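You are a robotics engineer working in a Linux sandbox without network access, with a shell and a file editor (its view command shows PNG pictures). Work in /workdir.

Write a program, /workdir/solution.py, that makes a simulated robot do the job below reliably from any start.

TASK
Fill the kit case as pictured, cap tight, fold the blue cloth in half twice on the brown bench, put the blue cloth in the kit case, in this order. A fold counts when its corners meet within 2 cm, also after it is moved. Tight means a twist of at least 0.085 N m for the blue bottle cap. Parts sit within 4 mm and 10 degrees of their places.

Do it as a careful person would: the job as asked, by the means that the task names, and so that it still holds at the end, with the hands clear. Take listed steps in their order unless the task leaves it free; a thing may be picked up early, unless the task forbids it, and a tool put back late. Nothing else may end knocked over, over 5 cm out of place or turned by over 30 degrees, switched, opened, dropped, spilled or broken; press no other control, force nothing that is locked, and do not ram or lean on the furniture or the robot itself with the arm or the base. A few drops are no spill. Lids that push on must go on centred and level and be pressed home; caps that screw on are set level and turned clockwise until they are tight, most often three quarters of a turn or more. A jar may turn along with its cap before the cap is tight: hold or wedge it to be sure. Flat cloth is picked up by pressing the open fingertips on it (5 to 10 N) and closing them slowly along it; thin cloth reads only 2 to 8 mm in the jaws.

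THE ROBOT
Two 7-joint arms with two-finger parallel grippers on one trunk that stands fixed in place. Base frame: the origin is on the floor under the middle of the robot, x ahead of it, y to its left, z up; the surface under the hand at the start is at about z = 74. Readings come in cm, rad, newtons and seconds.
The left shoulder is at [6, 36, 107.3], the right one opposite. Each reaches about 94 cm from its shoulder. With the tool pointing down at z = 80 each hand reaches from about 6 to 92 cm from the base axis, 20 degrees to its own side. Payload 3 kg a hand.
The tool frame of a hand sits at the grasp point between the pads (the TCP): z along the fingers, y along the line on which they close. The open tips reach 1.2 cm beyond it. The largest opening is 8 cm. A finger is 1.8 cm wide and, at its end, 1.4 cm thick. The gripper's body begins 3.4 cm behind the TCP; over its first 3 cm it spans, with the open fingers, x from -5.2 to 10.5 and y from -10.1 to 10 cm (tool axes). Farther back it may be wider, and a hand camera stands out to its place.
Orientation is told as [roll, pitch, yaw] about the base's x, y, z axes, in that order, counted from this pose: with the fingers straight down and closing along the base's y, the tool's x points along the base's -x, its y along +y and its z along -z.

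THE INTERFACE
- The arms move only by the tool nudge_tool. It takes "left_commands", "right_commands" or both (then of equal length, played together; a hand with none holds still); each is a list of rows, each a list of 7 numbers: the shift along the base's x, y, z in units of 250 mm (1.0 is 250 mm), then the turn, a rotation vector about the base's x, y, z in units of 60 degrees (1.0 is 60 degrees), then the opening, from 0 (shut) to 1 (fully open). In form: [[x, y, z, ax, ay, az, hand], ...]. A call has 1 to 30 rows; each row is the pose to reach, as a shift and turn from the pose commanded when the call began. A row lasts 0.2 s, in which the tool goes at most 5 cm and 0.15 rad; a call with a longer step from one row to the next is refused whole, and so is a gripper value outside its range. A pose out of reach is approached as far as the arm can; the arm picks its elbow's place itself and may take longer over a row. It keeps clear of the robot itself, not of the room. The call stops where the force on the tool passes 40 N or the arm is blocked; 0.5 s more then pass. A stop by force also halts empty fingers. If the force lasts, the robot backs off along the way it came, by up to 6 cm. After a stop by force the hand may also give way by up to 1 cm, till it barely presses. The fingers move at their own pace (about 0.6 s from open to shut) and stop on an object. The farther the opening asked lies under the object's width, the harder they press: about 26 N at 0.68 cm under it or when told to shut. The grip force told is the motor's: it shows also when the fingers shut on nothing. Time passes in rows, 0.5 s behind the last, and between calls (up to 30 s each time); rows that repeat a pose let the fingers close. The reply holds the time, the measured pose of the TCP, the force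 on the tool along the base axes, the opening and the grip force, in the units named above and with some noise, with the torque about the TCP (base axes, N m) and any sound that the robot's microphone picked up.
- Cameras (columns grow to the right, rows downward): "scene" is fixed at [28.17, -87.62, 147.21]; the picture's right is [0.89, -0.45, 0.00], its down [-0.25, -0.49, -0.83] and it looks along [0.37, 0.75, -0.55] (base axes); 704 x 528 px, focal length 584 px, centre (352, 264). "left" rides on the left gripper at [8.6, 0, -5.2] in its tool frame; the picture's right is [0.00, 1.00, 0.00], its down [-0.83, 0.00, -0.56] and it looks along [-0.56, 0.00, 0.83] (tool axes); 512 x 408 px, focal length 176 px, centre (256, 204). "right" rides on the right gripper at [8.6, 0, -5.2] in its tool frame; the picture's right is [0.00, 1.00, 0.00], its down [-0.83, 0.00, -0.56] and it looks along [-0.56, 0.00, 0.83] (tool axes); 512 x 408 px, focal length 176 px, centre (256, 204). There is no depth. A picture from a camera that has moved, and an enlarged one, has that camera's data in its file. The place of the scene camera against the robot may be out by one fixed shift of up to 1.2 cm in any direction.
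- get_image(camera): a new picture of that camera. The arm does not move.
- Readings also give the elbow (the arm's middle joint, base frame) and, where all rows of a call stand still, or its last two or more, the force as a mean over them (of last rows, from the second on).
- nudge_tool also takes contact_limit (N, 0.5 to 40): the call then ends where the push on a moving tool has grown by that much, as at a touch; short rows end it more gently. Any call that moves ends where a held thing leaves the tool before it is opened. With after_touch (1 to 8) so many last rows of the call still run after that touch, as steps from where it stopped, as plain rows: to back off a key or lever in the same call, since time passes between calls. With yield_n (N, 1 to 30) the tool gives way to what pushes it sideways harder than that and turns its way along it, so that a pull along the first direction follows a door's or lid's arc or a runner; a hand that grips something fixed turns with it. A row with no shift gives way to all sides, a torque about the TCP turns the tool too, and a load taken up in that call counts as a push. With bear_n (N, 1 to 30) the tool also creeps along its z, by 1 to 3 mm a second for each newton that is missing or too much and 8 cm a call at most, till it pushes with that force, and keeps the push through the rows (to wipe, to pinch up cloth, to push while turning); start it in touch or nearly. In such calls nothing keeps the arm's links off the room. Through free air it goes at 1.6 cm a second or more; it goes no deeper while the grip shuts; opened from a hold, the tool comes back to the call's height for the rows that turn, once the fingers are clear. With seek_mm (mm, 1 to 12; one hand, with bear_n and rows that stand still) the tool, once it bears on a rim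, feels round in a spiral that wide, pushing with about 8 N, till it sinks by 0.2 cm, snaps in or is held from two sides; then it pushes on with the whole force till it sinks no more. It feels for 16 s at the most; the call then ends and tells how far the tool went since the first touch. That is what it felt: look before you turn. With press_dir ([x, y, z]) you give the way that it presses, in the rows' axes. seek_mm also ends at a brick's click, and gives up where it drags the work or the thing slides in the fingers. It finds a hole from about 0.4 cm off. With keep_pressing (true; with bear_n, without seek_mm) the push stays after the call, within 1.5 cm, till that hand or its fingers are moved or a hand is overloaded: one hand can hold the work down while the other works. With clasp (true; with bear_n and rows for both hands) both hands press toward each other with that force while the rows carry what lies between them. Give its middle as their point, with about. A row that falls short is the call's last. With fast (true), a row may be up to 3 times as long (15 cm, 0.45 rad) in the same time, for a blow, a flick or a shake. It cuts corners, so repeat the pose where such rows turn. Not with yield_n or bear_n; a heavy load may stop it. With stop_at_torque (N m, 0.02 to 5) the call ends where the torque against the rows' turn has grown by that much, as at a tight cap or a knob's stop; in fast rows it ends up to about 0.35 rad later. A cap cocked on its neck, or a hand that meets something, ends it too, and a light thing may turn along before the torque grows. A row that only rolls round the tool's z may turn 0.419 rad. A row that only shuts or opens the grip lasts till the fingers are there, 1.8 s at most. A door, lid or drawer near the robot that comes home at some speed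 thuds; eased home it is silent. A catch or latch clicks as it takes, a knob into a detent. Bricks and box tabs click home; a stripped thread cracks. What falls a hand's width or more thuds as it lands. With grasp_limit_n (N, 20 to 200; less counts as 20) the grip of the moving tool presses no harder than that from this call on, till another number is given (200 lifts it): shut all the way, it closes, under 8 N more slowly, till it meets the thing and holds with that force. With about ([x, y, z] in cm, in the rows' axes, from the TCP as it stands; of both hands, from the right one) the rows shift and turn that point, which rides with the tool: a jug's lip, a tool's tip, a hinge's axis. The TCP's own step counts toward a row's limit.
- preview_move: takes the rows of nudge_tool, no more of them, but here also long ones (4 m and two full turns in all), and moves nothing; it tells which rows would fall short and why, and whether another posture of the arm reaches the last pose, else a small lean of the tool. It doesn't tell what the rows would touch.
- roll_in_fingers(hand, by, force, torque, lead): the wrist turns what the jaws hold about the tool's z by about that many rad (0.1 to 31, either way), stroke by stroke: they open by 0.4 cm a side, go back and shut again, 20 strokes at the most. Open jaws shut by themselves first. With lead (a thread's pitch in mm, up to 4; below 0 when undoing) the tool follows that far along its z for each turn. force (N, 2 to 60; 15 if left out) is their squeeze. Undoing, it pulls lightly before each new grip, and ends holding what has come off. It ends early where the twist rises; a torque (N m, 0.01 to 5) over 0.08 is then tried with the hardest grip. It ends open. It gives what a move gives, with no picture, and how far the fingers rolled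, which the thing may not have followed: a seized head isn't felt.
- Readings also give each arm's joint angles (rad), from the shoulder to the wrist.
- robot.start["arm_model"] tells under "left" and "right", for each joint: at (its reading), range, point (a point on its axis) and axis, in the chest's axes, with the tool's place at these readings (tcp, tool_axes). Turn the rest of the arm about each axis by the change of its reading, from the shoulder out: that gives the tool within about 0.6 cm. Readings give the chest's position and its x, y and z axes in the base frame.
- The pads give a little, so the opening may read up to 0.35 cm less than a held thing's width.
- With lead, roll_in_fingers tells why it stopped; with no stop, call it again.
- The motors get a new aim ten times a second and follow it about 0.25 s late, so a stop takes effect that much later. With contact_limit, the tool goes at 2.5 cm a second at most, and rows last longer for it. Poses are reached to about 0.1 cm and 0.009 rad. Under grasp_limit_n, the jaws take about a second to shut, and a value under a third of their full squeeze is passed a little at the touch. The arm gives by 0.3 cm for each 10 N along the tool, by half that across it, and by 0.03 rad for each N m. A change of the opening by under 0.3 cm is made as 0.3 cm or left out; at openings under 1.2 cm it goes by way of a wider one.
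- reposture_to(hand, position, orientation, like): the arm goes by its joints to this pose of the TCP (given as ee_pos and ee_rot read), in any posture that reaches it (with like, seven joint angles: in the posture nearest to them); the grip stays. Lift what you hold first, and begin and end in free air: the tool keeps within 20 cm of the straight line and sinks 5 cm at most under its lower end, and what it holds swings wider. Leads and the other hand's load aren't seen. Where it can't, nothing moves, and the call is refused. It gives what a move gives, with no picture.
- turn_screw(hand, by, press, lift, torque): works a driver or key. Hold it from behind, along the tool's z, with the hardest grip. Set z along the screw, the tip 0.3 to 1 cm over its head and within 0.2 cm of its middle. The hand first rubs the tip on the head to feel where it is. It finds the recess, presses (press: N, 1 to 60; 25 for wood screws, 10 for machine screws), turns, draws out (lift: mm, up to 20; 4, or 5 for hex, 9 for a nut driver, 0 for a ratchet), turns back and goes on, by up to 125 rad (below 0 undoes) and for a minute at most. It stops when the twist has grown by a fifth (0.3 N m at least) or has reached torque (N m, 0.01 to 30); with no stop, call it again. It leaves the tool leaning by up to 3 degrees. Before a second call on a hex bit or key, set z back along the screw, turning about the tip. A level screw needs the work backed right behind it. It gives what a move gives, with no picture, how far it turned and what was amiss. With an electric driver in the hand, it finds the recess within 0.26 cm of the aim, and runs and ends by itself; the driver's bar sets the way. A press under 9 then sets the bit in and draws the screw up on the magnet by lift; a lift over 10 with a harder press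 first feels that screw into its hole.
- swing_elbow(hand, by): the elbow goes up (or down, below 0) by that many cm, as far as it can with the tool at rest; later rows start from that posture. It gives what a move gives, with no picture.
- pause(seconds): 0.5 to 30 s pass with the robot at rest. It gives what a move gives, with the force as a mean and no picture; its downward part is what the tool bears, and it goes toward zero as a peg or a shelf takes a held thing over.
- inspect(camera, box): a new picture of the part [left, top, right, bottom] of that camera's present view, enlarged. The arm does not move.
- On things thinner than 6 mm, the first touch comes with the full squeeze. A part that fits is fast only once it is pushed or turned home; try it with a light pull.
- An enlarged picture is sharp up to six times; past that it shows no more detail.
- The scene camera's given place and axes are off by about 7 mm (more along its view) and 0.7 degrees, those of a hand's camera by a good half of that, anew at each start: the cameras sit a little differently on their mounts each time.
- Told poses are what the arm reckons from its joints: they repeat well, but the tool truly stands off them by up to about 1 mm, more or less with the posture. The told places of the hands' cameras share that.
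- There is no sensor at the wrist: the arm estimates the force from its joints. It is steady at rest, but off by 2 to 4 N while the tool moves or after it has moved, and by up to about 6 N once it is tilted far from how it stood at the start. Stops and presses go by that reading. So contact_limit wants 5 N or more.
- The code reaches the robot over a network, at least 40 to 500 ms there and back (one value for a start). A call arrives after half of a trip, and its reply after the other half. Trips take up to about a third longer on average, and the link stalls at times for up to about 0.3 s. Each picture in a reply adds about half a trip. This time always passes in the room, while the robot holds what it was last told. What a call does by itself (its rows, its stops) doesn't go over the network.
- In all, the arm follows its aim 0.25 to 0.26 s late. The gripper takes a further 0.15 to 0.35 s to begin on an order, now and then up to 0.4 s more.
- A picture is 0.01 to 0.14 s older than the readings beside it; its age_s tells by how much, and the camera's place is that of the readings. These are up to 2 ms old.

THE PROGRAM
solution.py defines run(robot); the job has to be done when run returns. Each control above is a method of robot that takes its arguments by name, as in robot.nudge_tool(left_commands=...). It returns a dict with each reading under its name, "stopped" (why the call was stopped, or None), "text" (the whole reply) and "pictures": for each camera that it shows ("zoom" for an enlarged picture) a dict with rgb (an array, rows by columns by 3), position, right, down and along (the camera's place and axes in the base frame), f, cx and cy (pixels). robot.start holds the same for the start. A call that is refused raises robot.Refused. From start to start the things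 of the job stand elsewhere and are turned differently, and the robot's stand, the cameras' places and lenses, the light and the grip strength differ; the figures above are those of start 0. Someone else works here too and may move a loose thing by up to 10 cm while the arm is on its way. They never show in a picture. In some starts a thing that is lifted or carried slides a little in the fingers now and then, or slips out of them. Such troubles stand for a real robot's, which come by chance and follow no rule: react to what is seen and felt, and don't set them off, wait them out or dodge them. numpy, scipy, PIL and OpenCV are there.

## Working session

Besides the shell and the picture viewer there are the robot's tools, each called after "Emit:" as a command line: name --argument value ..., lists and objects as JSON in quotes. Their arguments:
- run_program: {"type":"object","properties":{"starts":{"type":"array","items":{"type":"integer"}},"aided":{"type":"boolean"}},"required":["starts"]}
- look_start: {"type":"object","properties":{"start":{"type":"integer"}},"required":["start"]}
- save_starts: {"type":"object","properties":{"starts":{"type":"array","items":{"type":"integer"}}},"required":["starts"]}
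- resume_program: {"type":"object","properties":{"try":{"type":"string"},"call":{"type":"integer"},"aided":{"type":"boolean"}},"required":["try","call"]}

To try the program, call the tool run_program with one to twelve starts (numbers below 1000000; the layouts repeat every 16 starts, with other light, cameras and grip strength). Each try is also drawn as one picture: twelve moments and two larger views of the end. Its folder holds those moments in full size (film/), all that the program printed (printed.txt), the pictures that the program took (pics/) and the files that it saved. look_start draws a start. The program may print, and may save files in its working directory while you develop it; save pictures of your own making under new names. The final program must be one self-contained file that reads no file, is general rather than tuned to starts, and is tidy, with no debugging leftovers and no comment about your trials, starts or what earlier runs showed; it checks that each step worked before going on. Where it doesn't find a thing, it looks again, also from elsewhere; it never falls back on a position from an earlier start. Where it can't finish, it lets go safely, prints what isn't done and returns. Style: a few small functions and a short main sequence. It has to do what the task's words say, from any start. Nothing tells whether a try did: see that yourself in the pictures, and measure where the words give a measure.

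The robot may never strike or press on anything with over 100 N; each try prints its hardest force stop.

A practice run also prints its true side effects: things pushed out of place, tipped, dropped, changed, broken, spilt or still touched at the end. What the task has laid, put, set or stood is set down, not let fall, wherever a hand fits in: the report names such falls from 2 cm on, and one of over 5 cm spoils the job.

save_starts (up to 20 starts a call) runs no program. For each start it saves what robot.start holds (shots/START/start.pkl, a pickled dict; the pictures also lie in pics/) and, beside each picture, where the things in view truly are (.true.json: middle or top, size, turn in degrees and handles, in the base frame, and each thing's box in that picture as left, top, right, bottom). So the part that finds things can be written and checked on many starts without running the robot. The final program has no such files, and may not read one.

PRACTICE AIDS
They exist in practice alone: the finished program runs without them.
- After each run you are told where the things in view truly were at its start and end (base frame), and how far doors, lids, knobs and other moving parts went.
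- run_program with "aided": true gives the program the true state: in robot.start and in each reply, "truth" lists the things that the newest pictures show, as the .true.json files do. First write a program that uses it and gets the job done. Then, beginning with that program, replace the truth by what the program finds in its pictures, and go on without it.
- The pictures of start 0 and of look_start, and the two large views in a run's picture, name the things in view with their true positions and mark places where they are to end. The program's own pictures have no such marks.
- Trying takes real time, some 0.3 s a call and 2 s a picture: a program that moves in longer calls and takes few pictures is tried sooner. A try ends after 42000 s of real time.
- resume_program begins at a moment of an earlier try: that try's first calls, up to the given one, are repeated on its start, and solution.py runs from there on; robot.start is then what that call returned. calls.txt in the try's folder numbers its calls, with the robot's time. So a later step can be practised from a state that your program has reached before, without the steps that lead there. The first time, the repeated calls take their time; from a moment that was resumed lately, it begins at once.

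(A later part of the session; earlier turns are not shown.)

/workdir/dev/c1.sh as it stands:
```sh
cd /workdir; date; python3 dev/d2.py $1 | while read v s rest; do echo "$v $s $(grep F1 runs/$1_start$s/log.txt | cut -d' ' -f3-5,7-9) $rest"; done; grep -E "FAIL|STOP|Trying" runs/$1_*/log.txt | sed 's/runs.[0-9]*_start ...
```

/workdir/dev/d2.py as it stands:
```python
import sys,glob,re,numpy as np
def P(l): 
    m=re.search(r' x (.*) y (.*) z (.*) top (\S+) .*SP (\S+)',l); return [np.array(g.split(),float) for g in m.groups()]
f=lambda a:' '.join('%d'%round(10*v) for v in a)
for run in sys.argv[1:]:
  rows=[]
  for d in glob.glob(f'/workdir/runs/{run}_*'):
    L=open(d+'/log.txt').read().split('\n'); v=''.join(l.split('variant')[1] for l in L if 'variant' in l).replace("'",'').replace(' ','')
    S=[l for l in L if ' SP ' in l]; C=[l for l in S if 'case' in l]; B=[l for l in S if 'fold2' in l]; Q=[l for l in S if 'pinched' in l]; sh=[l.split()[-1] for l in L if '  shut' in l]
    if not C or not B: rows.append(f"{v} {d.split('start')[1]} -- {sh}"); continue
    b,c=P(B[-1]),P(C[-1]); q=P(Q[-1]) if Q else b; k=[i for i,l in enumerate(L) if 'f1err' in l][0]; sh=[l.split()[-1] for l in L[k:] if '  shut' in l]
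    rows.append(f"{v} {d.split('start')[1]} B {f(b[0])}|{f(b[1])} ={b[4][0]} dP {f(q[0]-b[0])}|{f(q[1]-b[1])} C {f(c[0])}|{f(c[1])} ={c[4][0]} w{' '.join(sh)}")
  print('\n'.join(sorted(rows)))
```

Emit:
run_program --starts '[0,4,10,12,13,1,16,20,26,28,29,17]' --aided true

```text
start 0: the program ran to its end; ended at 245 s after 110 calls; force stops 0; side effects: none; picture: runs/154_start0/film.png
truly, at the start (base frame, cm): silver dip bottle middle [71.6, 45.4, 77.6], turned 162.0 degrees; red polish pot middle [42.6, 40.7, 76.1], turned 57.0 degrees; round brush middle [70.7, 36.8, 79.2], turned 89.0 degrees; blue bottle cap middle [42.3, 31.1, 74.8], turned 29.0 degrees; white pot lid middle [52.6, 33.1, 74.5], turned 79.0 degrees; blue cloth middle [51.8, 6.5, 74.0], its own corners [[35.5, 21.6, 74.1], [36.8, -8.7, 74.1], [67.1, -8.0, 74.1], [65.9, 22.2, 74.1]], 100% lying open; brown bench top [64.0, 8.0, 74.0], turned -90.0 degrees; kit case top [46.0, -22.0, 74.4], turned -90.0 degrees; brush block middle [70.7, 36.8, 75.2], turned -91.0 degrees; kit case middle [49.0, -22.0, 75.5], turned -90.0 degrees
truly, at the end (base frame, cm): silver dip bottle middle [71.6, 45.4, 77.6], turned 162.0 degrees; red polish pot middle [42.6, 40.7, 76.1], turned 57.0 degrees; round brush middle [70.7, 36.8, 79.2], turned 89.0 degrees; blue bottle cap middle [42.3, 31.1, 74.8], turned 29.0 degrees; white pot lid middle [52.6, 33.1, 74.5], turned 79.0 degrees; blue cloth middle [45.8, -22.0, 75.1], its own corners [[37.8, -15.7, 74.6], [38.4, -15.7, 74.9], [38.4, -15.5, 75.0], [38.2, -16.0, 74.5]], 24% lying open; brown bench top [64.0, 8.0, 74.0], turned -90.0 degrees; kit case top [46.0, -22.0, 74.4], turned -90.0 degrees; kit case middle [49.0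, -22.0, 75.5], turned -90.0 degrees; care kit leaflet middle [84.4, -3.9, 87.3], turned -85.0 degrees; brush block middle [70.7, 36.8, 75.2], turned -91.0 degrees

start 4: the program ran to its end; ended at 247 s after 118 calls; force stops 0; side effects: none; picture: runs/154_start4/film.png
truly, at the start (base frame, cm): silver dip bottle middle [42.5, 38.1, 77.6], turned -62.0 degrees; red polish pot middle [51.6, 26.2, 76.1], turned -141.0 degrees; round brush middle [58.8, 34.0, 79.2], turned 97.0 degrees; blue bottle cap middle [57.8, 27.0, 74.8], turned -94.0 degrees; white pot lid middle [41.2, 30.8, 74.5], turned 141.0 degrees; blue cloth middle [49.1, 2.2, 74.0], its own corners [[33.4, 17.9, 74.1], [33.5, -12.3, 74.1], [63.8, -12.9, 74.1], [63.8, 17.4, 74.1]], 100% lying open; brown bench top [64.0, 3.0, 74.0], turned -90.0 degrees; kit case top [46.0, -27.0, 74.4], turned -90.0 degrees; brush block middle [58.8, 34.0, 75.2], turned -83.0 degrees; kit case middle [49.0, -27.0, 75.5], turned -90.0 degrees; care kit leaflet middle [85.4, 14.3, 87.3], turned -95.0 degrees
truly, at the end (base frame, cm): silver dip bottle middle [42.5, 38.1, 77.6], turned -62.0 degrees; red polish pot middle [51.6, 26.2, 76.1], turned -141.0 degrees; round brush middle [58.8, 34.0, 79.2], turned 97.0 degrees; blue bottle cap middle [57.8, 27.0, 74.8], turned -94.0 degrees; white pot lid middle [41.2, 30.8, 74.5], turned 141.0 degrees; blue cloth middle [46.0, -27.7, 75.1], its own corners [[38.5, -21.2, 74.6], [38.9, -21.1, 74.9], [39.1, -20.8, 74.9], [38.6, -21.3, 74.5]], 23% lying open; brown bench top [64.0, 3.0, 74.0], turned -90.0 degrees; kit case top [46.0, -27.0, 74.4], turned -90.0 degrees; kit case middle [49.0, -27.0, 75.5], turned -90.0 degrees; brush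 block middle [58.8, 34.0, 75.2], turned -83.0 degrees

start 10: the program ran to its end; ended at 278 s after 114 calls; force stops 0; side effects: none; picture: runs/154_start10/film.png
truly, at the start (base frame, cm): silver dip bottle middle [39.0, 36.8, 77.6], turned -144.0 degrees; red polish pot middle [48.9, 32.5, 76.1], turned -74.0 degrees; round brush middle [51.5, 39.3, 79.2], turned 96.0 degrees; blue bottle cap middle [42.9, 53.5, 74.8], turned 52.0 degrees; white pot lid middle [35.7, 28.7, 74.5], turned -115.0 degrees; blue cloth middle [53.0, 6.7, 74.0], its own corners [[36.9, 22.0, 74.1], [37.7, -8.2, 74.1], [68.1, -8.0, 74.1], [67.3, 22.2, 74.1]], 100% lying open; brown bench top [64.0, 8.0, 74.0], turned -90.0 degrees; kit case top [46.0, -22.0, 74.4], turned -90.0 degrees; brush block middle [51.5, 39.3, 75.2], turned -84.0 degrees; kit case middle [49.0, -22.0, 75.5], turned -90.0 degrees
truly, at the end (base frame, cm): silver dip bottle middle [39.0, 36.8, 77.6], turned -144.0 degrees; red polish pot middle [48.9, 32.5, 76.1], turned -74.0 degrees; round brush middle [51.5, 39.3, 79.2], turned 96.0 degrees; blue bottle cap middle [42.9, 53.5, 74.8], turned 52.0 degrees; white pot lid middle [35.7, 28.7, 74.5], turned -115.0 degrees; blue cloth middle [46.0, -22.5, 75.1], its own corners [[38.4, -16.4, 74.6], [38.7, -16.4, 75.0], [38.3, -16.2, 75.1], [38.5, -16.4, 74.5]], 24% lying open; brown bench top [64.0, 8.0, 74.0], turned -90.0 degrees; kit case top [46.0, -22.0, 74.4], turned -90.0 degrees; kit case middle [49.0, -22.0, 75.5], turned -90.0 degrees; brush block middle [51.5, 39.3, 75.2], turned -84.0 degrees

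start 12: the program ran to its end; ended at 267 s after 108 calls; force stops 0; side effects: none; picture: runs/154_start12/film.png
truly, at the start (base frame, cm): silver dip bottle middle [64.6, 27.9, 77.6], turned -18.0 degrees; red polish pot middle [48.7, 21.5, 76.1], turned 161.0 degrees; round brush middle [70.7, 20.5, 79.2], turned 67.0 degrees; blue bottle cap middle [58.5, 32.6, 74.8], turned -101.0 degrees; white pot lid middle [44.9, 28.4, 74.5], turned -148.0 degrees; blue cloth middle [49.7, -7.0, 74.0], its own corners [[31.3, 5.4, 74.1], [37.2, -24.3, 74.1], [67.1, -18.9, 74.1], [61.2, 10.8, 74.1]], 100% lying open; brown bench top [64.0, -7.0, 74.0], turned -90.0 degrees; kit case top [46.0, -37.0, 74.4], turned -90.0 degrees; brush block middle [70.7, 20.5, 75.2], turned -113.0 degrees; care kit leaflet middle [84.4, -12.3, 87.3], turned -87.0 degrees; kit case middle [49.0, -37.0, 75.5], turned -90.0 degrees
truly, at the end (base frame, cm): silver dip bottle middle [64.6, 27.9, 77.6], turned -18.0 degrees; red polish pot middle [48.7, 21.5, 76.1], turned 161.0 degrees; round brush middle [70.7, 20.5, 79.2], turned 67.0 degrees; blue bottle cap middle [58.5, 32.6, 74.8], turned -101.0 degrees; white pot lid middle [44.9, 28.4, 74.5], turned -148.0 degrees; blue cloth middle [45.8, -37.3, 75.2], its own corners [[38.3, -31.1, 74.7], [38.2, -31.3, 75.1], [36.8, -33.1, 74.7], [38.6, -31.0, 74.6]], 24% lying open; brown bench top [64.0, -7.0, 74.0], turned -90.0 degrees; kit case top [46.0, -37.0, 74.4], turned -90.0 degrees; kit case middle [49.0, -37.0, 75.5], turned -90.0 degrees; care kit leaflet middle [84.4, -12.3, 87.3], turned -87.0 degrees

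start 13: the program ran to its end; ended at 237 s after 115 calls; force stops 0; side effects: none; picture: runs/154_start13/film.png
truly, at the start (base frame, cm): silver dip bottle middle [49.0, 33.3, 77.6], turned 43.0 degrees; red polish pot middle [53.9, 23.8, 76.1], turned -135.0 degrees; round brush middle [63.9, 19.2, 79.2], turned 95.0 degrees; blue bottle cap middle [47.2, 21.2, 74.8], turned 39.0 degrees; white pot lid middle [64.6, 34.8, 74.5], turned 169.0 degrees; blue cloth middle [57.0, -3.2, 74.0], its own corners [[39.2, 10.1, 74.1], [43.6, -19.8, 74.1], [73.7, -16.0, 74.1], [69.4, 13.9, 74.1]], 100% lying open; brown bench top [69.0, -2.0, 74.0], turned -90.0 degrees; kit case top [51.0, -32.0, 74.4], turned -90.0 degrees; kit case middle [54.0, -32.0, 75.5], turned -90.0 degrees; brush block middle [63.9, 19.2, 75.2], turned -85.0 degrees
truly, at the end (base frame, cm): silver dip bottle middle [49.0, 33.3, 77.6], turned 43.0 degrees; red polish pot middle [53.9, 23.8, 76.1], turned -135.0 degrees; round brush middle [63.9, 19.2, 79.2], turned 95.0 degrees; blue bottle cap middle [47.2, 21.2, 74.8], turned 39.0 degrees; white pot lid middle [64.6, 34.8, 74.5], turned 169.0 degrees; blue cloth middle [51.0, -33.9, 75.1], its own corners [[43.0, -27.7, 74.7], [43.9, -27.5, 75.1], [44.0, -27.2, 75.1], [43.8, -27.4, 74.5]], 24% lying open; brown bench top [69.0, -2.0, 74.0], turned -90.0 degrees; kit case top [51.0, -32.0, 74.4], turned -90.0 degrees; kit case middle [54.0, -32.0, 75.5], turned -90.0 degrees

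start 1: the program ran to its end; ended at 270 s after 120 calls; force stops 0; side effects: none; picture: runs/154_start1/film.png
truly, at the start (base frame, cm): silver dip bottle middle [55.4, 30.1, 77.6], turned 78.0 degrees; red polish pot middle [65.5, 22.0, 76.1], turned 85.0 degrees; round brush middle [71.9, 18.4, 79.2], turned 70.0 degrees; blue bottle cap middle [52.2, 22.5, 74.8], turned 43.0 degrees; white pot lid middle [76.3, 31.2, 74.5], turned -166.0 degrees; blue cloth middle [60.6, -1.2, 74.0], its own corners [[44.3, 13.9, 74.1], [45.5, -16.3, 74.1], [75.9, -15.7, 74.1], [74.7, 14.5, 74.1]], 100% lying open; brown bench top [79.0, -2.0, 74.0], turned -90.0 degrees; kit case top [61.0, -32.0, 74.4], turned -90.0 degrees; kit case middle [64.0, -32.0, 75.5], turned -90.0 degrees; brush block middle [71.9, 18.4, 75.2], turned -110.0 degrees
truly, at the end (base frame, cm): silver dip bottle middle [55.4, 30.1, 77.6], turned 78.0 degrees; red polish pot middle [65.5, 22.0, 76.1], turned 85.0 degrees; round brush middle [71.9, 18.4, 79.2], turned 70.0 degrees; blue bottle cap middle [52.2, 22.5, 74.8], turned 43.0 degrees; white pot lid middle [76.3, 31.2, 74.5], turned -166.0 degrees; blue cloth middle [61.1, -33.0, 75.2], its own corners [[53.9, -26.4, 74.9], [53.6, -27.3, 74.9], [53.5, -26.6, 75.1], [53.1, -26.7, 74.5]], 25% lying open; brown bench top [79.0, -2.0, 74.0], turned -90.0 degrees; kit case top [61.0, -32.0, 74.4], turned -90.0 degrees; kit case middle [64.0, -32.0, 75.5], turned -90.0 degrees

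start 16: the program ran to its end; ended at 230 s after 111 calls; force stops 0; side effects: none; picture: runs/154_start16/film.png
truly, at the start (base frame, cm): silver dip bottle middle [71.6, 45.4, 77.6], turned 162.0 degrees; red polish pot middle [42.6, 40.7, 76.1], turned 57.0 degrees; round brush middle [70.7, 36.8, 79.2], turned 89.0 degrees; blue bottle cap middle [42.3, 31.1, 74.8], turned 29.0 degrees; white pot lid middle [52.6, 33.1, 74.5], turned 79.0 degrees; blue cloth middle [51.8, 6.5, 74.0], its own corners [[35.5, 21.6, 74.1], [36.8, -8.7, 74.1], [67.1, -8.0, 74.1], [65.9, 22.2, 74.1]], 100% lying open; brown bench top [64.0, 8.0, 74.0], turned -90.0 degrees; kit case top [46.0, -22.0, 74.4], turned -90.0 degrees; care kit leaflet middle [84.4, -3.9, 87.3], turned -85.0 degrees; kit case middle [49.0, -22.0, 75.5], turned -90.0 degrees; brush block middle [70.7, 36.8, 75.2], turned -91.0 degrees
truly, at the end (base frame, cm): silver dip bottle middle [71.6, 45.4, 77.6], turned 162.0 degrees; red polish pot middle [42.6, 40.7, 76.1], turned 57.0 degrees; round brush middle [70.7, 36.8, 79.2], turned 89.0 degrees; blue bottle cap middle [42.3, 31.1, 74.8], turned 29.0 degrees; white pot lid middle [52.6, 33.1, 74.5], turned 79.0 degrees; blue cloth middle [45.9, -22.2, 75.1], its own corners [[37.9, -16.1, 74.7], [38.5, -15.8, 75.0], [38.7, -15.5, 75.0], [38.7, -15.7, 74.5]], 24% lying open; brown bench top [64.0, 8.0, 74.0], turned -90.0 degrees; kit case top [46.0, -22.0, 74.4], turned -90.0 degrees; kit case middle [49.0, -22.0, 75.5], turned -90.0 degrees; care kit leaflet middle [84.4, -3.9, 87.3], turned -85.0 degrees; brush block middle [70.7, 36.8, 75.2], turned -91.0 degrees

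start 20: the program ran to its end; ended at 263 s after 120 calls; force stops 0; side effects: none; picture: runs/154_start20/film.png
truly, at the start (base frame, cm): silver dip bottle middle [42.5, 38.1, 77.6], turned -62.0 degrees; red polish pot middle [51.6, 26.2, 76.1], turned -141.0 degrees; round brush middle [58.8, 34.0, 79.2], turned 97.0 degrees; blue bottle cap middle [57.8, 26.9, 74.8], turned -94.0 degrees; white pot lid middle [41.2, 30.7, 74.5], turned 141.0 degrees; blue cloth middle [49.1, 2.2, 74.0], its own corners [[33.4, 17.9, 74.1], [33.5, -12.4, 74.1], [63.8, -12.9, 74.1], [63.8, 17.4, 74.1]], 100% lying open; brown bench top [64.0, 3.0, 74.0], turned -90.0 degrees; kit case top [46.0, -27.0, 74.4], turned -90.0 degrees; brush block middle [58.8, 34.0, 75.2], turned -83.0 degrees; kit case middle [49.0, -27.0, 75.5], turned -90.0 degrees
truly, at the end (base frame, cm): silver dip bottle middle [42.5, 38.1, 77.6], turned -62.0 degrees; red polish pot middle [51.6, 26.2, 76.1], turned -141.0 degrees; round brush middle [58.8, 34.0, 79.2], turned 97.0 degrees; blue bottle cap middle [57.8, 26.9, 74.8], turned -94.0 degrees; white pot lid middle [41.2, 30.7, 74.5], turned 141.0 degrees; blue cloth middle [46.0, -27.7, 75.1], its own corners [[38.1, -21.2, 74.6], [37.9, -21.8, 74.5], [37.6, -23.1, 75.3], [39.1, -21.3, 74.5]], 24% lying open; brown bench top [64.0, 3.0, 74.0], turned -90.0 degrees; kit case top [46.0, -27.0, 74.4], turned -90.0 degrees; kit case middle [49.0, -27.0, 75.5], turned -90.0 degrees; brush block middle [58.8, 34.0, 75.2], turned -83.0 degrees

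start 26: the program ran to its end; ended at 290 s after 117 calls; force stops 0; side effects: none; picture: runs/154_start26/film.png
truly, at the start (base frame, cm): silver dip bottle middle [39.0, 36.7, 77.6], turned -144.0 degrees; red polish pot middle [48.9, 32.5, 76.1], turned -74.0 degrees; round brush middle [51.5, 39.3, 79.2], turned 96.0 degrees; blue bottle cap middle [42.9, 53.5, 74.8], turned 52.0 degrees; white pot lid middle [35.7, 28.6, 74.5], turned -115.0 degrees; blue cloth middle [53.0, 6.7, 74.0], its own corners [[36.9, 22.0, 74.1], [37.7, -8.2, 74.1], [68.1, -8.0, 74.1], [67.3, 22.2, 74.1]], 100% lying open; brown bench top [64.0, 8.0, 74.0], turned -90.0 degrees; kit case top [46.0, -22.0, 74.4], turned -90.0 degrees; care kit leaflet middle [82.1, 19.5, 87.3], turned -103.0 degrees; kit case middle [49.0, -22.0, 75.5], turned -90.0 degrees; brush block middle [51.5, 39.3, 75.2], turned -84.0 degrees
truly, at the end (base frame, cm): silver dip bottle middle [39.0, 36.7, 77.6], turned -144.0 degrees; red polish pot middle [48.9, 32.5, 76.1], turned -74.0 degrees; round brush middle [51.5, 39.3, 79.2], turned 96.0 degrees; blue bottle cap middle [42.9, 53.5, 74.8], turned 52.0 degrees; white pot lid middle [35.7, 28.6, 74.5], turned -115.0 degrees; blue cloth middle [46.2, -22.2, 75.2], its own corners [[38.4, -16.0, 74.5], [38.7, -16.1, 74.8], [38.7, -16.0, 74.9], [39.0, -15.9, 74.5]], 23% lying open; brown bench top [64.0, 8.0, 74.0], turned -90.0 degrees; kit case top [46.0, -22.0, 74.4], turned -90.0 degrees; kit case middle [49.0, -22.0, 75.5], turned -90.0 degrees; brush block middle [51.5, 39.3, 75.2], turned -84.0 degrees

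start 28: the program ran to its end; ended at 237 s after 108 calls; force stops 0; side effects: none; picture: runs/154_start28/film.png
truly, at the start (base frame, cm): silver dip bottle middle [64.6, 27.8, 77.6], turned -18.0 degrees; red polish pot middle [48.7, 21.5, 76.1], turned 161.0 degrees; round brush middle [70.7, 20.5, 79.2], turned 67.0 degrees; blue bottle cap middle [58.5, 32.6, 74.8], turned -101.0 degrees; white pot lid middle [44.9, 28.4, 74.5], turned -148.0 degrees; blue cloth middle [49.7, -7.0, 74.0], its own corners [[31.3, 5.4, 74.1], [37.2, -24.3, 74.1], [67.1, -18.9, 74.1], [61.2, 10.8, 74.1]], 100% lying open; brown bench top [64.0, -7.0, 74.0], turned -90.0 degrees; kit case top [46.0, -37.0, 74.4], turned -90.0 degrees; care kit leaflet middle [84.4, -12.4, 87.3], turned -87.0 degrees; kit case middle [49.0, -37.0, 75.5], turned -90.0 degrees; brush block middle [70.7, 20.5, 75.2], turned -113.0 degrees
truly, at the end (base frame, cm): silver dip bottle middle [64.6, 27.8, 77.6], turned -18.0 degrees; red polish pot middle [48.7, 21.5, 76.1], turned 161.0 degrees; round brush middle [70.7, 20.5, 79.2], turned 67.0 degrees; blue bottle cap middle [58.5, 32.6, 74.8], turned -101.0 degrees; white pot lid middle [44.9, 28.4, 74.5], turned -148.0 degrees; blue cloth middle [46.0, -37.1, 75.1], its own corners [[38.1, -30.8, 74.6], [38.7, -30.7, 75.0], [38.8, -30.4, 75.1], [39.0, -30.8, 74.5]], 23% lying open; brown bench top [64.0, -7.0, 74.0], turned -90.0 degrees; kit case top [46.0, -37.0, 74.4], turned -90.0 degrees; kit case middle [49.0, -37.0, 75.5], turned -90.0 degrees; care kit leaflet middle [84.4, -12.4, 87.3], turned -87.0 degrees

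start 29: the program ran to its end; ended at 224 s after 109 calls; force stops 0; side effects: none; picture: runs/154_start29/film.png
truly, at the start (base frame, cm): silver dip bottle middle [49.0, 33.4, 77.6], turned 43.0 degrees; red polish pot middle [53.9, 23.8, 76.1], turned -135.0 degrees; round brush middle [63.9, 19.2, 79.2], turned 95.0 degrees; blue bottle cap middle [47.2, 21.2, 74.8], turned 39.0 degrees; white pot lid middle [64.5, 34.8, 74.5], turned 169.0 degrees; blue cloth middle [57.0, -3.2, 74.0], its own corners [[39.2, 10.2, 74.1], [43.6, -19.8, 74.1], [73.7, -16.0, 74.1], [69.4, 13.9, 74.1]], 100% lying open; brown bench top [69.0, -2.0, 74.0], turned -90.0 degrees; kit case top [51.0, -32.0, 74.4], turned -90.0 degrees; kit case middle [54.0, -32.0, 75.5], turned -90.0 degrees; brush block middle [63.9, 19.2, 75.2], turned -85.0 degrees; care kit leaflet middle [88.5, 1.6, 87.3], turned -79.0 degrees
truly, at the end (base frame, cm): silver dip bottle middle [49.0, 33.4, 77.6], turned 43.0 degrees; red polish pot middle [53.9, 23.8, 76.1], turned -135.0 degrees; round brush middle [63.9, 19.2, 79.2], turned 95.0 degrees; blue bottle cap middle [47.2, 21.2, 74.8], turned 39.0 degrees; white pot lid middle [64.5, 34.8, 74.5], turned 169.0 degrees; blue cloth middle [51.0, -32.5, 75.1], its own corners [[43.1, -26.2, 74.5], [43.6, -26.2, 75.1], [43.6, -26.1, 75.2], [43.8, -26.1, 74.5]], 23% lying open; brown bench top [69.0, -2.0, 74.0], turned -90.0 degrees; kit case top [51.0, -32.0, 74.4], turned -90.0 degrees; kit case middle [54.0, -32.0, 75.5], turned -90.0 degrees

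start 17: the program ran to its end; ended at 239 s after 120 calls; force stops 0; side effects: none; picture: runs/154_start17/film.png
truly, at the start (base frame, cm): silver dip bottle middle [55.4, 30.1, 77.6], turned 78.0 degrees; red polish pot middle [65.5, 22.0, 76.1], turned 85.0 degrees; round brush middle [71.9, 18.4, 79.2], turned 70.0 degrees; blue bottle cap middle [52.2, 22.5, 74.8], turned 43.0 degrees; white pot lid middle [76.3, 31.2, 74.5], turned -166.0 degrees; blue cloth middle [60.6, -1.2, 74.0], its own corners [[44.3, 13.9, 74.1], [45.5, -16.3, 74.1], [75.9, -15.7, 74.1], [74.7, 14.5, 74.1]], 100% lying open; brown bench top [79.0, -2.0, 74.0], turned -90.0 degrees; kit case top [61.0, -32.0, 74.4], turned -90.0 degrees; kit case middle [64.0, -32.0, 75.5], turned -90.0 degrees; brush block middle [71.9, 18.4, 75.2], turned -110.0 degrees; care kit leaflet middle [99.2, -2.7, 87.3], turned -89.0 degrees
truly, at the end (base frame, cm): silver dip bottle middle [55.4, 30.1, 77.6], turned 78.0 degrees; red polish pot middle [65.5, 22.0, 76.1], turned 85.0 degrees; round brush middle [71.9, 18.4, 79.2], turned 70.0 degrees; blue bottle cap middle [52.2, 22.5, 74.8], turned 43.0 degrees; white pot lid middle [76.3, 31.2, 74.5], turned -166.0 degrees; blue cloth middle [60.5, -32.4, 75.1], its own corners [[52.2, -26.4, 74.5], [52.9, -26.2, 75.2], [53.2, -26.5, 75.2], [53.6, -25.7, 74.6]], 24% lying open; brown bench top [79.0, -2.0, 74.0], turned -90.0 degrees; kit case top [61.0, -32.0, 74.4], turned -90.0 degrees; kit case middle [64.0, -32.0, 75.5], turned -90.0 degrees
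```

```bash
cd /workdir && sh dev/c1.sh 154
```

```text
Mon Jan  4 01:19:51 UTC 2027
0 0 L 8 -2 R 6 4 B -2 1 -2|0 3 -3 =0.9 dP -1 -1 2|1 1 7 C -4 2 2|3 3 5 =0.7 w0.5 0.62
0 1 L 9 -3 R 9 5 B 8 5 0|1 -2 -8 =1.3 dP -1 2 4|0 4 13 C 8 5 4|3 -6 1 =0.9 w0.46 0.46
0 10 L 8 -3 R 10 3 B 0 6 -1|2 5 -6 =1.3 dP -1 -1 1|0 0 10 C -1 2 -2|0 0 2 =0.7 w0.32 0.42
0 12 L 8 -3 R 6 5 B -3 1 -3|-1 7 -3 =1.2 dP 0 -3 -10|1 -1 -11 C -3 -4 -18|-1 -3 -21 =2.8 w0.34 0.34
0 13 L 6 -2 R 7 4 B -7 3 1|-1 2 -5 =1.3 dP 0 0 3|3 4 15 C -8 1 2|-3 -1 2 =1.2 w0.49 0.34
0 4 L 7 -5 R 5 3 B -3 -1 -4|-1 2 -5 =1.0 dP -1 -1 2|1 3 10 C -1 3 5|1 2 5 =0.8 w0.48 0.37
1 16 L 6 -4 R 4 4 B -3 -2 -2|-1 -1 -8 =1.3 dP -2 -1 2|0 2 12 C -8 -2 0|-4 -1 2 =1.0 w0.53 0.62
1 17 L 4 -5 R -2 5 B -7 -3 3|2 4 -3 =1.3 dP 0 1 3|1 4 10 C -14 -7 -4|-7 -5 -8 =1.6 w0.4 0.6
1 20 L 2 -7 R 4 3 B -8 1 1|-1 2 -8 =1.4 dP -1 -1 -4|-1 1 0 C -10 -12 -15|1 -5 -18 =2.5 w0.39 0.65
1 26 L 11 -2 R 8 3 B -3 1 -1|0 0 -7 =1.2 dP -1 0 3|1 3 10 C -6 -3 -3|-1 -2 -1 =0.6 w0.52 0.63
1 28 L 9 -4 R 5 4 B -2 1 -2|1 -1 -7 =1.2 dP -1 0 4|1 3 12 C -9 -3 -2|0 1 4 =0.9 w0.48 0.62
1 29 L 3 -3 R 4 4 B -6 -1 -2|1 -1 -8 =1.4 dP -1 0 2|1 2 10 C -7 -2 -2|-1 -1 0 =0.9 w0.55 0.33
runs/154_start20/log.txt:4
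```

```bash
cd /workdir; ls; wc -l src/*; cat src/a_head.py src/z_main.py; cat dev/b.sh dev/v.py
```

```text
__pycache__
dev
pics
runs
shots
solution.py
src
start0
tmp
  107 src/a_head.py
  222 src/b_see.py
  143 src/c_rig.py
  450 src/d_kit.py
  254 src/e_cloth.py
   29 src/z_main.py
 1205 total
"""Fill the care kit case, fold the blue cloth twice and lay it in the case.

Lengths are in cm and angles in degrees, in the base frame, unless a name says otherwise.
"""
from collections import namedtuple
from contextlib import suppress
from itertools import product

import cv2
import numpy as np
from scipy.optimize import least_squares
from scipy.spatial.distance import cdist
from scipy.spatial.transform import Rotation

X, Y, Z = np.eye(3)
SIDE = {"left": 1, "right": -1}
BENCH, FLOOR, RIM = 74.0, 74.4, 77.0  # heights of the bench top and of the case's floor and rim
TIP = 1.2                             # fingertips beyond the tool point
HOVER = 89.0                          # tool height for close looks and for travel


class Failed(Exception):
    """A step could not be done."""


class Slipped(Failed):
    """A step went wrong in a way that a new attempt can mend."""


# ---------------------------------------------------------------- geometry

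def unit(v):
    return v / np.linalg.norm(v)


def at(p, z):
    return np.array([p[0], p[1], z], float)


def gap(p, q):
    return np.hypot(p[0] - q[0], p[1] - q[1])


def way(angle):
    return np.array([np.cos(np.radians(angle)), np.sin(np.radians(angle)), 0.0])


def bearing(v):
    return np.degrees(np.arctan2(v[1], v[0]))


def spin(axis, angle):
    return Rotation.from_rotvec(np.radians(angle) * axis)


def facing(yaw):
    """Fingers straight down, the camera looking along way(yaw), the jaws closing across it."""
    return spin(Z, yaw) * spin(Y, 180)


def pitch(direction, angle):
    """The turn that tips what is upright toward this direction."""
    return spin(np.cross(Z, direction), angle)


def shoulder(hand):
    return np.array([6.0, 36.0 * SIDE[hand], 0.0])


def azimuth(hand, p):
    return bearing(p - shoulder(hand))


def within_reach(hand, p):
    """The nearest point that is neither too near the shoulder nor too far from it."""
    away = at(p, 0) - shoulder(hand)
    return at(shoulder(hand) + unit(away) * np.clip(np.linalg.norm(away), 30, 82), p[2])


def lathe(*rings):
    """Points on a round body, given as (height, radius) pairs."""
    return np.array([z * Z + r * way(a) for z, r in rings for a in range(0, 360, 10)])


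def block(dx, dy, low, high):
    return np.array([(x, y, z) for x in (-dx, dx) for y in (-dy, dy) for z in (low, high)])


# grip: height of the tool point over the foot; shape: the piece of the thing that has the colour.
Thing = namedtuple("Thing", "width height grip colour shape")
THINGS = {
    "bottle": Thing(3.4, 7.2, 4.4, "white", lathe((4.65, 1.78), (5.05, 1.75), (7.25, 0.92))),
    "cap": Thing(2.45, 1.6, 1.45, "navy", lathe((0.0, 1.21), (1.55, 1.26))),
    "pot": Thing(3.9, 4.3, 4.05, "red", lathe((0.1, 1.99), (3.7, 2.0), (4.3, 1.8))),
    "lid": Thing(4.0, 1.0, 1.4, "white", lathe((0.15, 2.06), (1.02, 2.07))),
    "brush": Thing(1.25, 9.4, 6.5, "black", lathe((7.05, 0.59), (8.7, 0.74), (9.25, 0.58))),
    "foam": Thing(6.0, 2.8, None, "slate", block(2.95, 10.28, 0.4, 2.8)),
}
# Colours along the axis, as (colour, heights), that tell which way a fallen part points.
TAILS = {"bottle": (("white", (0.4, 0.8)), ("blue", (1.8, 2.5, 3.2, 3.9))),
         "brush": (("orange", (0.6, 1.5, 2.5, 3.5, 4.5, 5.2)),)}
# Half circles that show from the side: (height, radius, 0 for the near half or 180 for the far one, colour within).
EDGES = {"bottle": ((0.1, 1.7, 0, "white"), (1.77, 1.72, 0, "blue"), (4.55, 1.72, 0, "white")),
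         "cap": ((0.03, 1.22, 0, "navy"), (1.62, 1.22, 180, "navy")),
         "pot": ((0.05, 1.95, 0, "red"), (3.55, 1.95, 0, "red"), (4.37, 1.7, 0, "red"), (4.33, 1.75, 180, "red")),
         "lid": ((0.0, 2.0, 0, "white"), (1.03, 2.0, 180, "white")),
         "brush": ((0.0, 0.5, 0, "orange"), (6.0, 0.57, 0, "black"), (7.2, 0.6, 0, "black"), (9.4, 0.55, 180, "black"))}


def attempt(step, bench, *arguments):
    """Do a step with the cloth; after a slip, look again and start it over."""
    for _ in range(4):
        try:
            return step(bench, *arguments)
        except Slipped as trouble:
            print(f"Trying again: {trouble}.")
            bench.rig.withdraw()
    raise Failed("the cloth keeps slipping away")


def run(robot):
    rig = Rig(robot)
    undone = ["filling the case", "the first fold", "the second fold", "putting the cloth in the case"]
    try:
        bench = look_around(rig)
        fill_case(bench)
        undone.pop(0)
        middle = attempt(fold_toward_robot, bench)
        undone.pop(0)
        middle = attempt(fold_leftward, bench, middle)
        undone.pop(0)
        attempt(stow, bench, middle)
        print("The job is done.")
    except (Failed, robot.Refused) as reason:
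        print(f"Stopped, as {reason}. Not done: {', '.join(undone)}.")
    rig.withdraw()
cd /workdir/src; cat a_head.py b_see.py c_rig.py d_kit.py e_cloth.py z_main.py ../dev/dbg.py ../dev/dbc.py $(for f in "$@"; do echo ../dev/$f.py; done) > ../solution.py; python3 -m py_compile ../solution.py

VS = [dict(s3=5.6), dict(s3=6.6)]
def run(robot):
    rig = Rig(robot); bench = look_around(rig)
    v = VS[VAR % len(VS)]; P.update(v); print('variant', VAR % len(VS))
    try: attempt(stow, bench, attempt(fold_leftward, bench, attempt(fold_toward_robot, bench)))
    except Failed as e: print('FAILED', e)
def _pk(r, b, h, near, aim, inward, rot, layers):
    if layers > 1: b.rig.look(h, r, 7)
    if layers == 4: S2('pinched')
wrap(None, 'catch', _pk)
```

```bash
cd /workdir; cat src/e_cloth.py
```

```text
# ---------------------------------------------------------------- the cloth

CLOTH, BUNDLE, COMPARTMENT = 30.3, (15.8, 15.8), 20.7  # sides of the spread cloth, the folded one and its place in the case
# For so many layers: the jaws' opening, how deep they press, how far they first drag, and how high the edge lies.
PINCHES = {1: (4.5, 0, 0, 0.1), 2: (5, 0.12, 0, 0.3), 4: (8, 0.35, 1.3, 0.8)}

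P = dict(skew=-4.6, ahead=4.05, side=0, more=0.95, s3=4.8, out=1.2, t3=-0.5)
def HOOK(*a): pass


def area(rim):
    return cv2.contourArea(np.float32(rim[:, :2]))


def cloth_rim(bench, hand, target=None, height=0.1):
    """Points along the cloth's outline as this hand sees it now, taken to lie at this height over the bench."""
    view = bench.rig.look(hand, target, 9)
    mask = cv2.morphologyEx(np.uint8(view.masks["blue"] & (view.warm < -0.25)), cv2.MORPH_OPEN, np.ones((3, 3)))
    contours = cv2.findContours(mask, cv2.RETR_EXTERNAL, cv2.CHAIN_APPROX_NONE)[0]
    rims = [view.point(contour[:, 0] + 0.5, BENCH + height) for contour in contours]
    rims = [rim for rim in rims if area(rim) > 20 and rim[:, 0].mean() > bench.foam.place[0] - 30]
    if not rims:
        raise Slipped("the cloth is not in sight")
    return max(rims, key=area)


def corner(rim, angle):
    """Where the outermost edges meet at the corner that points along way(angle)."""
    depth = rim @ way(angle)
    near = rim[depth > depth.max() - 3]
    return at(sum(way(a) * (near @ way(a)).max() for a in (angle - 45, angle + 45)), BENCH)


def edge(rim, near, inward):
    """Where a finger that comes along this line first meets the cloth."""
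    met = rim[abs((rim - near) @ np.cross(Z, inward)) < 1.3]
    if not len(met):
        raise Slipped("the cloth is not where it was")
    return near + inward * ((met - near) @ inward).min()


Patch = namedtuple("Patch", "middle yaw size rim")


def survey_cloth(bench, near, size, height):
    """Look straight down on the cloth, which should be of about this size; gives the rectangle around it."""
    rig, z = bench.rig, 82 + 0.8 * max(size)
    rig.choose("right")
    for shift in (0 * X, 0 * X, 0 * X, 12 * Y, 10 * X, -12 * Y, 0 * X):
        rig.travel("right", within_reach("right", at(near + shift + (9 - (z - BENCH) / 4) * X, z)), 0, 8)
        with suppress(Slipped):
            rim = cloth_rim(bench, "right", height=height)
            middle, _, angle = cv2.minAreaRect(np.float32(rim[:, :2]))
            yaw, moved, near = (angle + 45) % 90 - 45, gap(middle, near + shift), at(middle, BENCH)
            sides = np.array([np.ptp(rim @ way(yaw + a)) for a in (0, 90)])
            if moved < 2.5 and abs(sides - size).max() < 3.5:
                return Patch(near, yaw, sides, rim)
    raise Failed("the cloth does not lie as it should")


def tips(point, height, rotation, opening=0):
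    """The waypoint that has the fingertips at this height over the point."""
    return at(point, BENCH + height) - TIP * rotation.apply(Z), rotation, opening


def touch(rig, hand, point, rotation, opening):
    """Set the fingertips down lightly; gives the tool's height."""
    rig.move({hand: [(at(point, BENCH + height), rotation, opening) for height in (7.5, 6.5)]})
    rig.go(hand, at(point, BENCH + 2), contact_limit=10)
    rig.go(hand, at(point, BENCH + 0.7), step=0.1, contact_limit=5)
    if rig.pose(hand)[0][2] > BENCH + 2.2 or gap(rig.pose(hand)[0], point) > 0.7:
        raise Slipped("the fingers cannot get at the cloth")
    return rig.pose(hand)[0][2]


def pinch(rig, hand, outside, inward, rotation, span, depth, drag):
    """One finger drags the top layer inward and pins it while the other sweeps the edge up against it; gives the pinned point."""
    pin, opening = outside + (span + drag) * inward, span
    z = touch(rig, hand, outside + span / 2 * inward, rotation, span)
    if drag:
        rig.go(hand, at(outside + span / 2 * inward, z), hold=1)
        rig.go(hand, at(pin - span / 2 * inward, z), step=0.2)
    for ease in np.arange(0, 0.2, 0.025):
        closing = [(at(pin - w / 2 * inward, z - depth + ease), rotation, w) for w in np.linspace(opening, 0, 2 + int(2 * opening))]
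        if not rig.move({hand: closing}, hold=3, contact_limit=min(14 + 40 * depth, 25)):
            break
        opening = rig.width(hand)
    rig.go(hand, at(pin, z + 0.3), rotation, 0, hold=2)
    return pin


def unjam(rig, hand, thickness):
    """While a kink holds the jaws farther apart than this, let it spring up and shut them a little higher."""
    for _ in range(3):
        if rig.width(hand) > thickness:
            rig.go(hand, opening=rig.width(hand) + 0.5)
            rig.go(hand, rig.aim[hand][0] + 0.35 * Z)
            rig.go(hand, opening=0)


def catch(bench, hand, near, aim, inward, rotation, layers):
    """Look closely at the cloth and pinch it where aim(rim) says: deeper after a miss, wider if a kink jams the jaws."""
    rig, (span, depth, drag, height) = bench.rig, PINCHES[layers]
    for deeper in (0, 0.04, 0.08, 0.12):
        rig.travel(hand, at(near + 2 * inward, 86), bearing(rotation.apply(-X)), span)
        outside = aim(cloth_rim(bench, hand, near, height))
        if gap(outside, near) > 3.5:
            raise Slipped("the cloth is not where it was")
        pin = pinch(rig, hand, outside, inward, rotation, span, depth + deeper, drag)
        unjam(rig, hand, 0.55 + 0.075 * layers)
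        if rig.width(hand) > 0.16:
            return pin
        rig.go(hand, *tips(pin - span / 2 * inward, 1, rotation, span), rows=3, hold=2)
    raise Slipped("the fingers do not catch the cloth")


def keep_cloth(rig, *hands):
    if min(map(rig.width, hands)) < 0.08:
        raise Slipped("the cloth is not in the fingers")


def find_flat_cloth(bench):
    """Find the spread cloth, and slide it away from the robot if its near corners are out of the hands' reach."""
    rig, near = bench.rig, bench.foam.place + (-8, 30, 0)
    for _ in range(3):
        cloth = survey_cloth(bench, near, (CLOTH, CLOTH), 0.1)
        if all(gap(corner(cloth.rim, cloth.yaw + 135 * k), shoulder(hand)) > 27 for hand, k in SIDE.items()):
            return cloth
        near, point = cloth.middle + 8 * X, cloth.middle + 11 * way(cloth.yaw)
        rig.travel("right", at(point, HOVER), cloth.yaw)
        rig.go("right", at(point + 8 * X, touch(rig, "right", point, facing(cloth.yaw), 8) - 0.1), step=0.5, contact_limit=20)
    raise Failed("the cloth is out of reach")


def lead(rig, half, points, opening=0, **options):
    """Lead both hands, this far to either side, through (middle, height, yaw, lean) points."""
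    rig.move({hand: [tips(middle + k * half * way(yaw + 90), height, pitch(way(yaw), lean) * facing(yaw - 90 * k), opening)
                     for middle, height, yaw, lean in points] for hand, k in SIDE.items()}, **options)
    if not opening:
        keep_cloth(rig, *SIDE)


def lay_lower_half(bench, half, start, yaw):
    """Let the held cloth hang free and lay its lower half away from the robot, till that half's corners lie flat; gives them."""
    rig, drop = bench.rig, CLOTH - 3
    foot = at((max(bench.foam.place[0] - 22, 30), bench.foam.place[1] + 30.5), BENCH)
    aims = [foot + k * CLOTH / 2 * Y for k in SIDE.values()]
    for tolerance in (1.2, 1.4, 1.8, 3):
        lead(rig, half, [(start, 15, yaw, 0), (start, drop + 3, yaw, 0), (foot - 3 * X, drop + 3, 0, 0)], step=2.5, hold=6)
        lead(rig, half, [(foot + ahead * X, height, 0, lean) for ahead, height, lean in
                         ((0, drop, 0), (9, drop - 4, 0), (22, drop - 17, 0), (14, 8, 10))], step=2)
        with suppress(Slipped):
            ends = [corner(cloth_rim(bench, hand, aim), 135 * SIDE[hand]) for hand, aim in zip(SIDE, aims)]
            HOOK(rig, ends, foot, half)
            if max(map(gap, ends, aims)) < tolerance:
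                return ends
        start, yaw = foot + 10 * X, 0
    raise Failed("the cloth does not lie flat")


def fold_toward_robot(bench):
    """Lift the cloth by its near corners, lay its lower half down and draw the upper half back over it."""
    rig, cloth = bench.rig, find_flat_cloth(bench)
    u, v, pins = way(cloth.yaw), way(cloth.yaw + 90), []
    for hand, k in reversed(SIDE.items()):
        def aim(rim):
            return corner(rim, cloth.yaw + 135 * k) - 0.5 * u - 2.5 * k * v
        pins.append(catch(bench, hand, aim(cloth.rim), aim, u, pitch(u, -0.5) * facing(cloth.yaw - 90 * k), 1))
    half = gap(*pins) / 2
    lead(rig, half, [(sum(pins) / 2, 3, cloth.yaw, 0)], step=2.5)
    ends = lay_lower_half(bench, half, sum(pins) / 2 + 4 * u, cloth.yaw)
    yaw = bearing(ends[0] - ends[1]) - 90 + P['skew']

    def stages(*points):
        return [(sum(ends) / 2 + P['side'] * Y + (P['ahead'] + ahead) * way(yaw), height, yaw, lean) for ahead, height, lean in points]

    lead(rig, half, stages((4, 4.5, 15), (1.5, 2.8, 20), (0, 1.5, 20)), step=1.5)
    lead(rig, half, stages((-2.75, 1.7, 10)), 5, rows=4, hold=2)
    lead(rig, half, stages((-5.5, 1, 0), (-5.5, 5, 0), (-3, 14, 0)), 5, step=1.5)
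    return sum(ends) / 2 + CLOTH / 4 * way(yaw)


def near_corners(bench, cloth):
    """The two corners toward the robot, left one first, each seen from straight above."""
    ends = []
    for angle in (cloth.yaw + 135, cloth.yaw - 135):
        rough = corner(cloth.rim, angle)
        bench.rig.travel("left", at(rough + LENS[0] * way(cloth.yaw), 86), cloth.yaw, 8)
        ends.append(corner(cloth_rim(bench, "left", rough - 3 * way(angle), 0.3), angle))
    return ends


def turn_over(rig, pin, hinge, v):
    """Swing the pinched edge up over the hinge, draw it taut along v as it comes down, and let it unroll."""
    rotation, radius = facing(bearing(v) - 90), gap(pin, hinge) - 0.5
    end = hinge + (radius + P['more']) * v

    def stage(point, height, lean=0, opening=0):
        return tips(point, height, pitch(v, lean) * rotation, opening)

    rig.move({"left": [stage(hinge - radius * way(angle)[0] * v, 0.45 + radius * way(angle)[1], lean)
                       for angle, lean in ((15, -10), (30, -25), (50, -35), (70, -35), (90, -30))]}, step=1.5)
    keep_cloth(rig, "left")
    rig.move({"left": [stage(end - short * v, height, lean) for short, height, lean in
                       ((9, 9.5, -15), (6.5, 8, 0), (4, 5.5, 10), (2, 3.5, 15), (0.5, 2.5, 15), (0, 1.3, 12))]}, step=1.5)
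    rig.go("left", *stage(end + 2.25 * v, 1.5, 0, 4), rows=4, hold=2)
    rig.move({"left": [stage(end + beyond * v, height, 0, 4) for beyond, height in ((4.25, 1.2), (4.25, 4), (0, 11))]}, step=1.2)


def fold_leftward(bench, middle):
    """Take both layers at the right end and turn them over onto the left end."""
    rig, cloth = bench.rig, survey_cloth(bench, middle, (CLOTH / 2, CLOTH), 0.3)
    rig.choose("left")
    ends = near_corners(bench, cloth)
    v = unit(ends[0] - ends[1])
    u = np.cross(v, Z)
    hinge, near = sum(ends) / 2 + 8 * u, ends[1] + 8 * u
    pin = catch(bench, "left", near, lambda rim: edge(rim, near, v) - 0.4 * v, v, pitch(v, -1.5) * facing(bearing(u)), 2)
    turn_over(rig, pin, hinge, v)
    return smooth(bench, hinge + CLOTH / 4 * v)


def smooth(bench, middle):
    """Pat the bundle's loose corners down; gives its middle."""
    bundle = survey_cloth(bench, middle, BUNDLE, 0.5)
    point = corner(bundle.rim, bundle.yaw + 135) - 2.8 * way(bundle.yaw + 135)
    bench.rig.move({"right": [tips(point, height, facing(0), 1.5) for height in (7, 5, 4, 3, 2, 1.5)]})
    bench.rig.go("right", *tips(point, 0.35, facing(0), 1.5), step=0.2, hold=2, contact_limit=8)
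    return bundle.middle


def stow(bench, middle):
    """Take the bundle at its last crease, trail its loose edges over the rim and lay it on the case's floor."""
    bench.measure_case()
    rig, yaw, bundle = bench.rig, bench.foam.yaw, survey_cloth(bench, middle, BUNDLE, 0.5)
    u, v, taken = way(bundle.yaw), way(bundle.yaw + 90), facing(bundle.yaw)
    near = corner(bundle.rim, bundle.yaw + 135) + P["s3"] * u - CLOTH / 2 * v
    pin = catch(bench, "right", near, lambda rim: edge(rim, near, v) - P["out"] * v, v, pitch(v, P["t3"]) * taken, 4)
    home, trail = bench.foam.place - 13.35 * way(yaw), way(yaw + 90)
    end = home + spin(Z, yaw - bundle.yaw).apply(pin - bundle.middle) - 2.2 * trail

    def over(behind, height, lean, opening=0):
        return tips(end + behind * trail, height, pitch(trail, lean) * facing(yaw), opening)

    rig.move({"right": [tips(pin, 3, taken), tips(pin + 2.5 * v, 11.5, taken), over(16.5, 11.5, 0)]}, step=1.5)
    keep_cloth(rig, "right")
    rig.move({"right": [over(12.5, 6, 0), over(5, 5, 0), over(1, 3, 12), over(0, 2.4, 12)]}, step=1.2)
    rig.go("right", *over(-3, 2.4, 12, 7), rows=4, hold=2)
    rig.go("right", *over(-3, 12, 0, 7), step=1.5)
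    bundle = survey_cloth(bench, home, BUNDLE, 0.9)
    if box_gap(bundle.rim, home, yaw, *[COMPARTMENT / 2] * 3).max() > 1:
        raise Failed("the cloth hangs over the case's rim")
```

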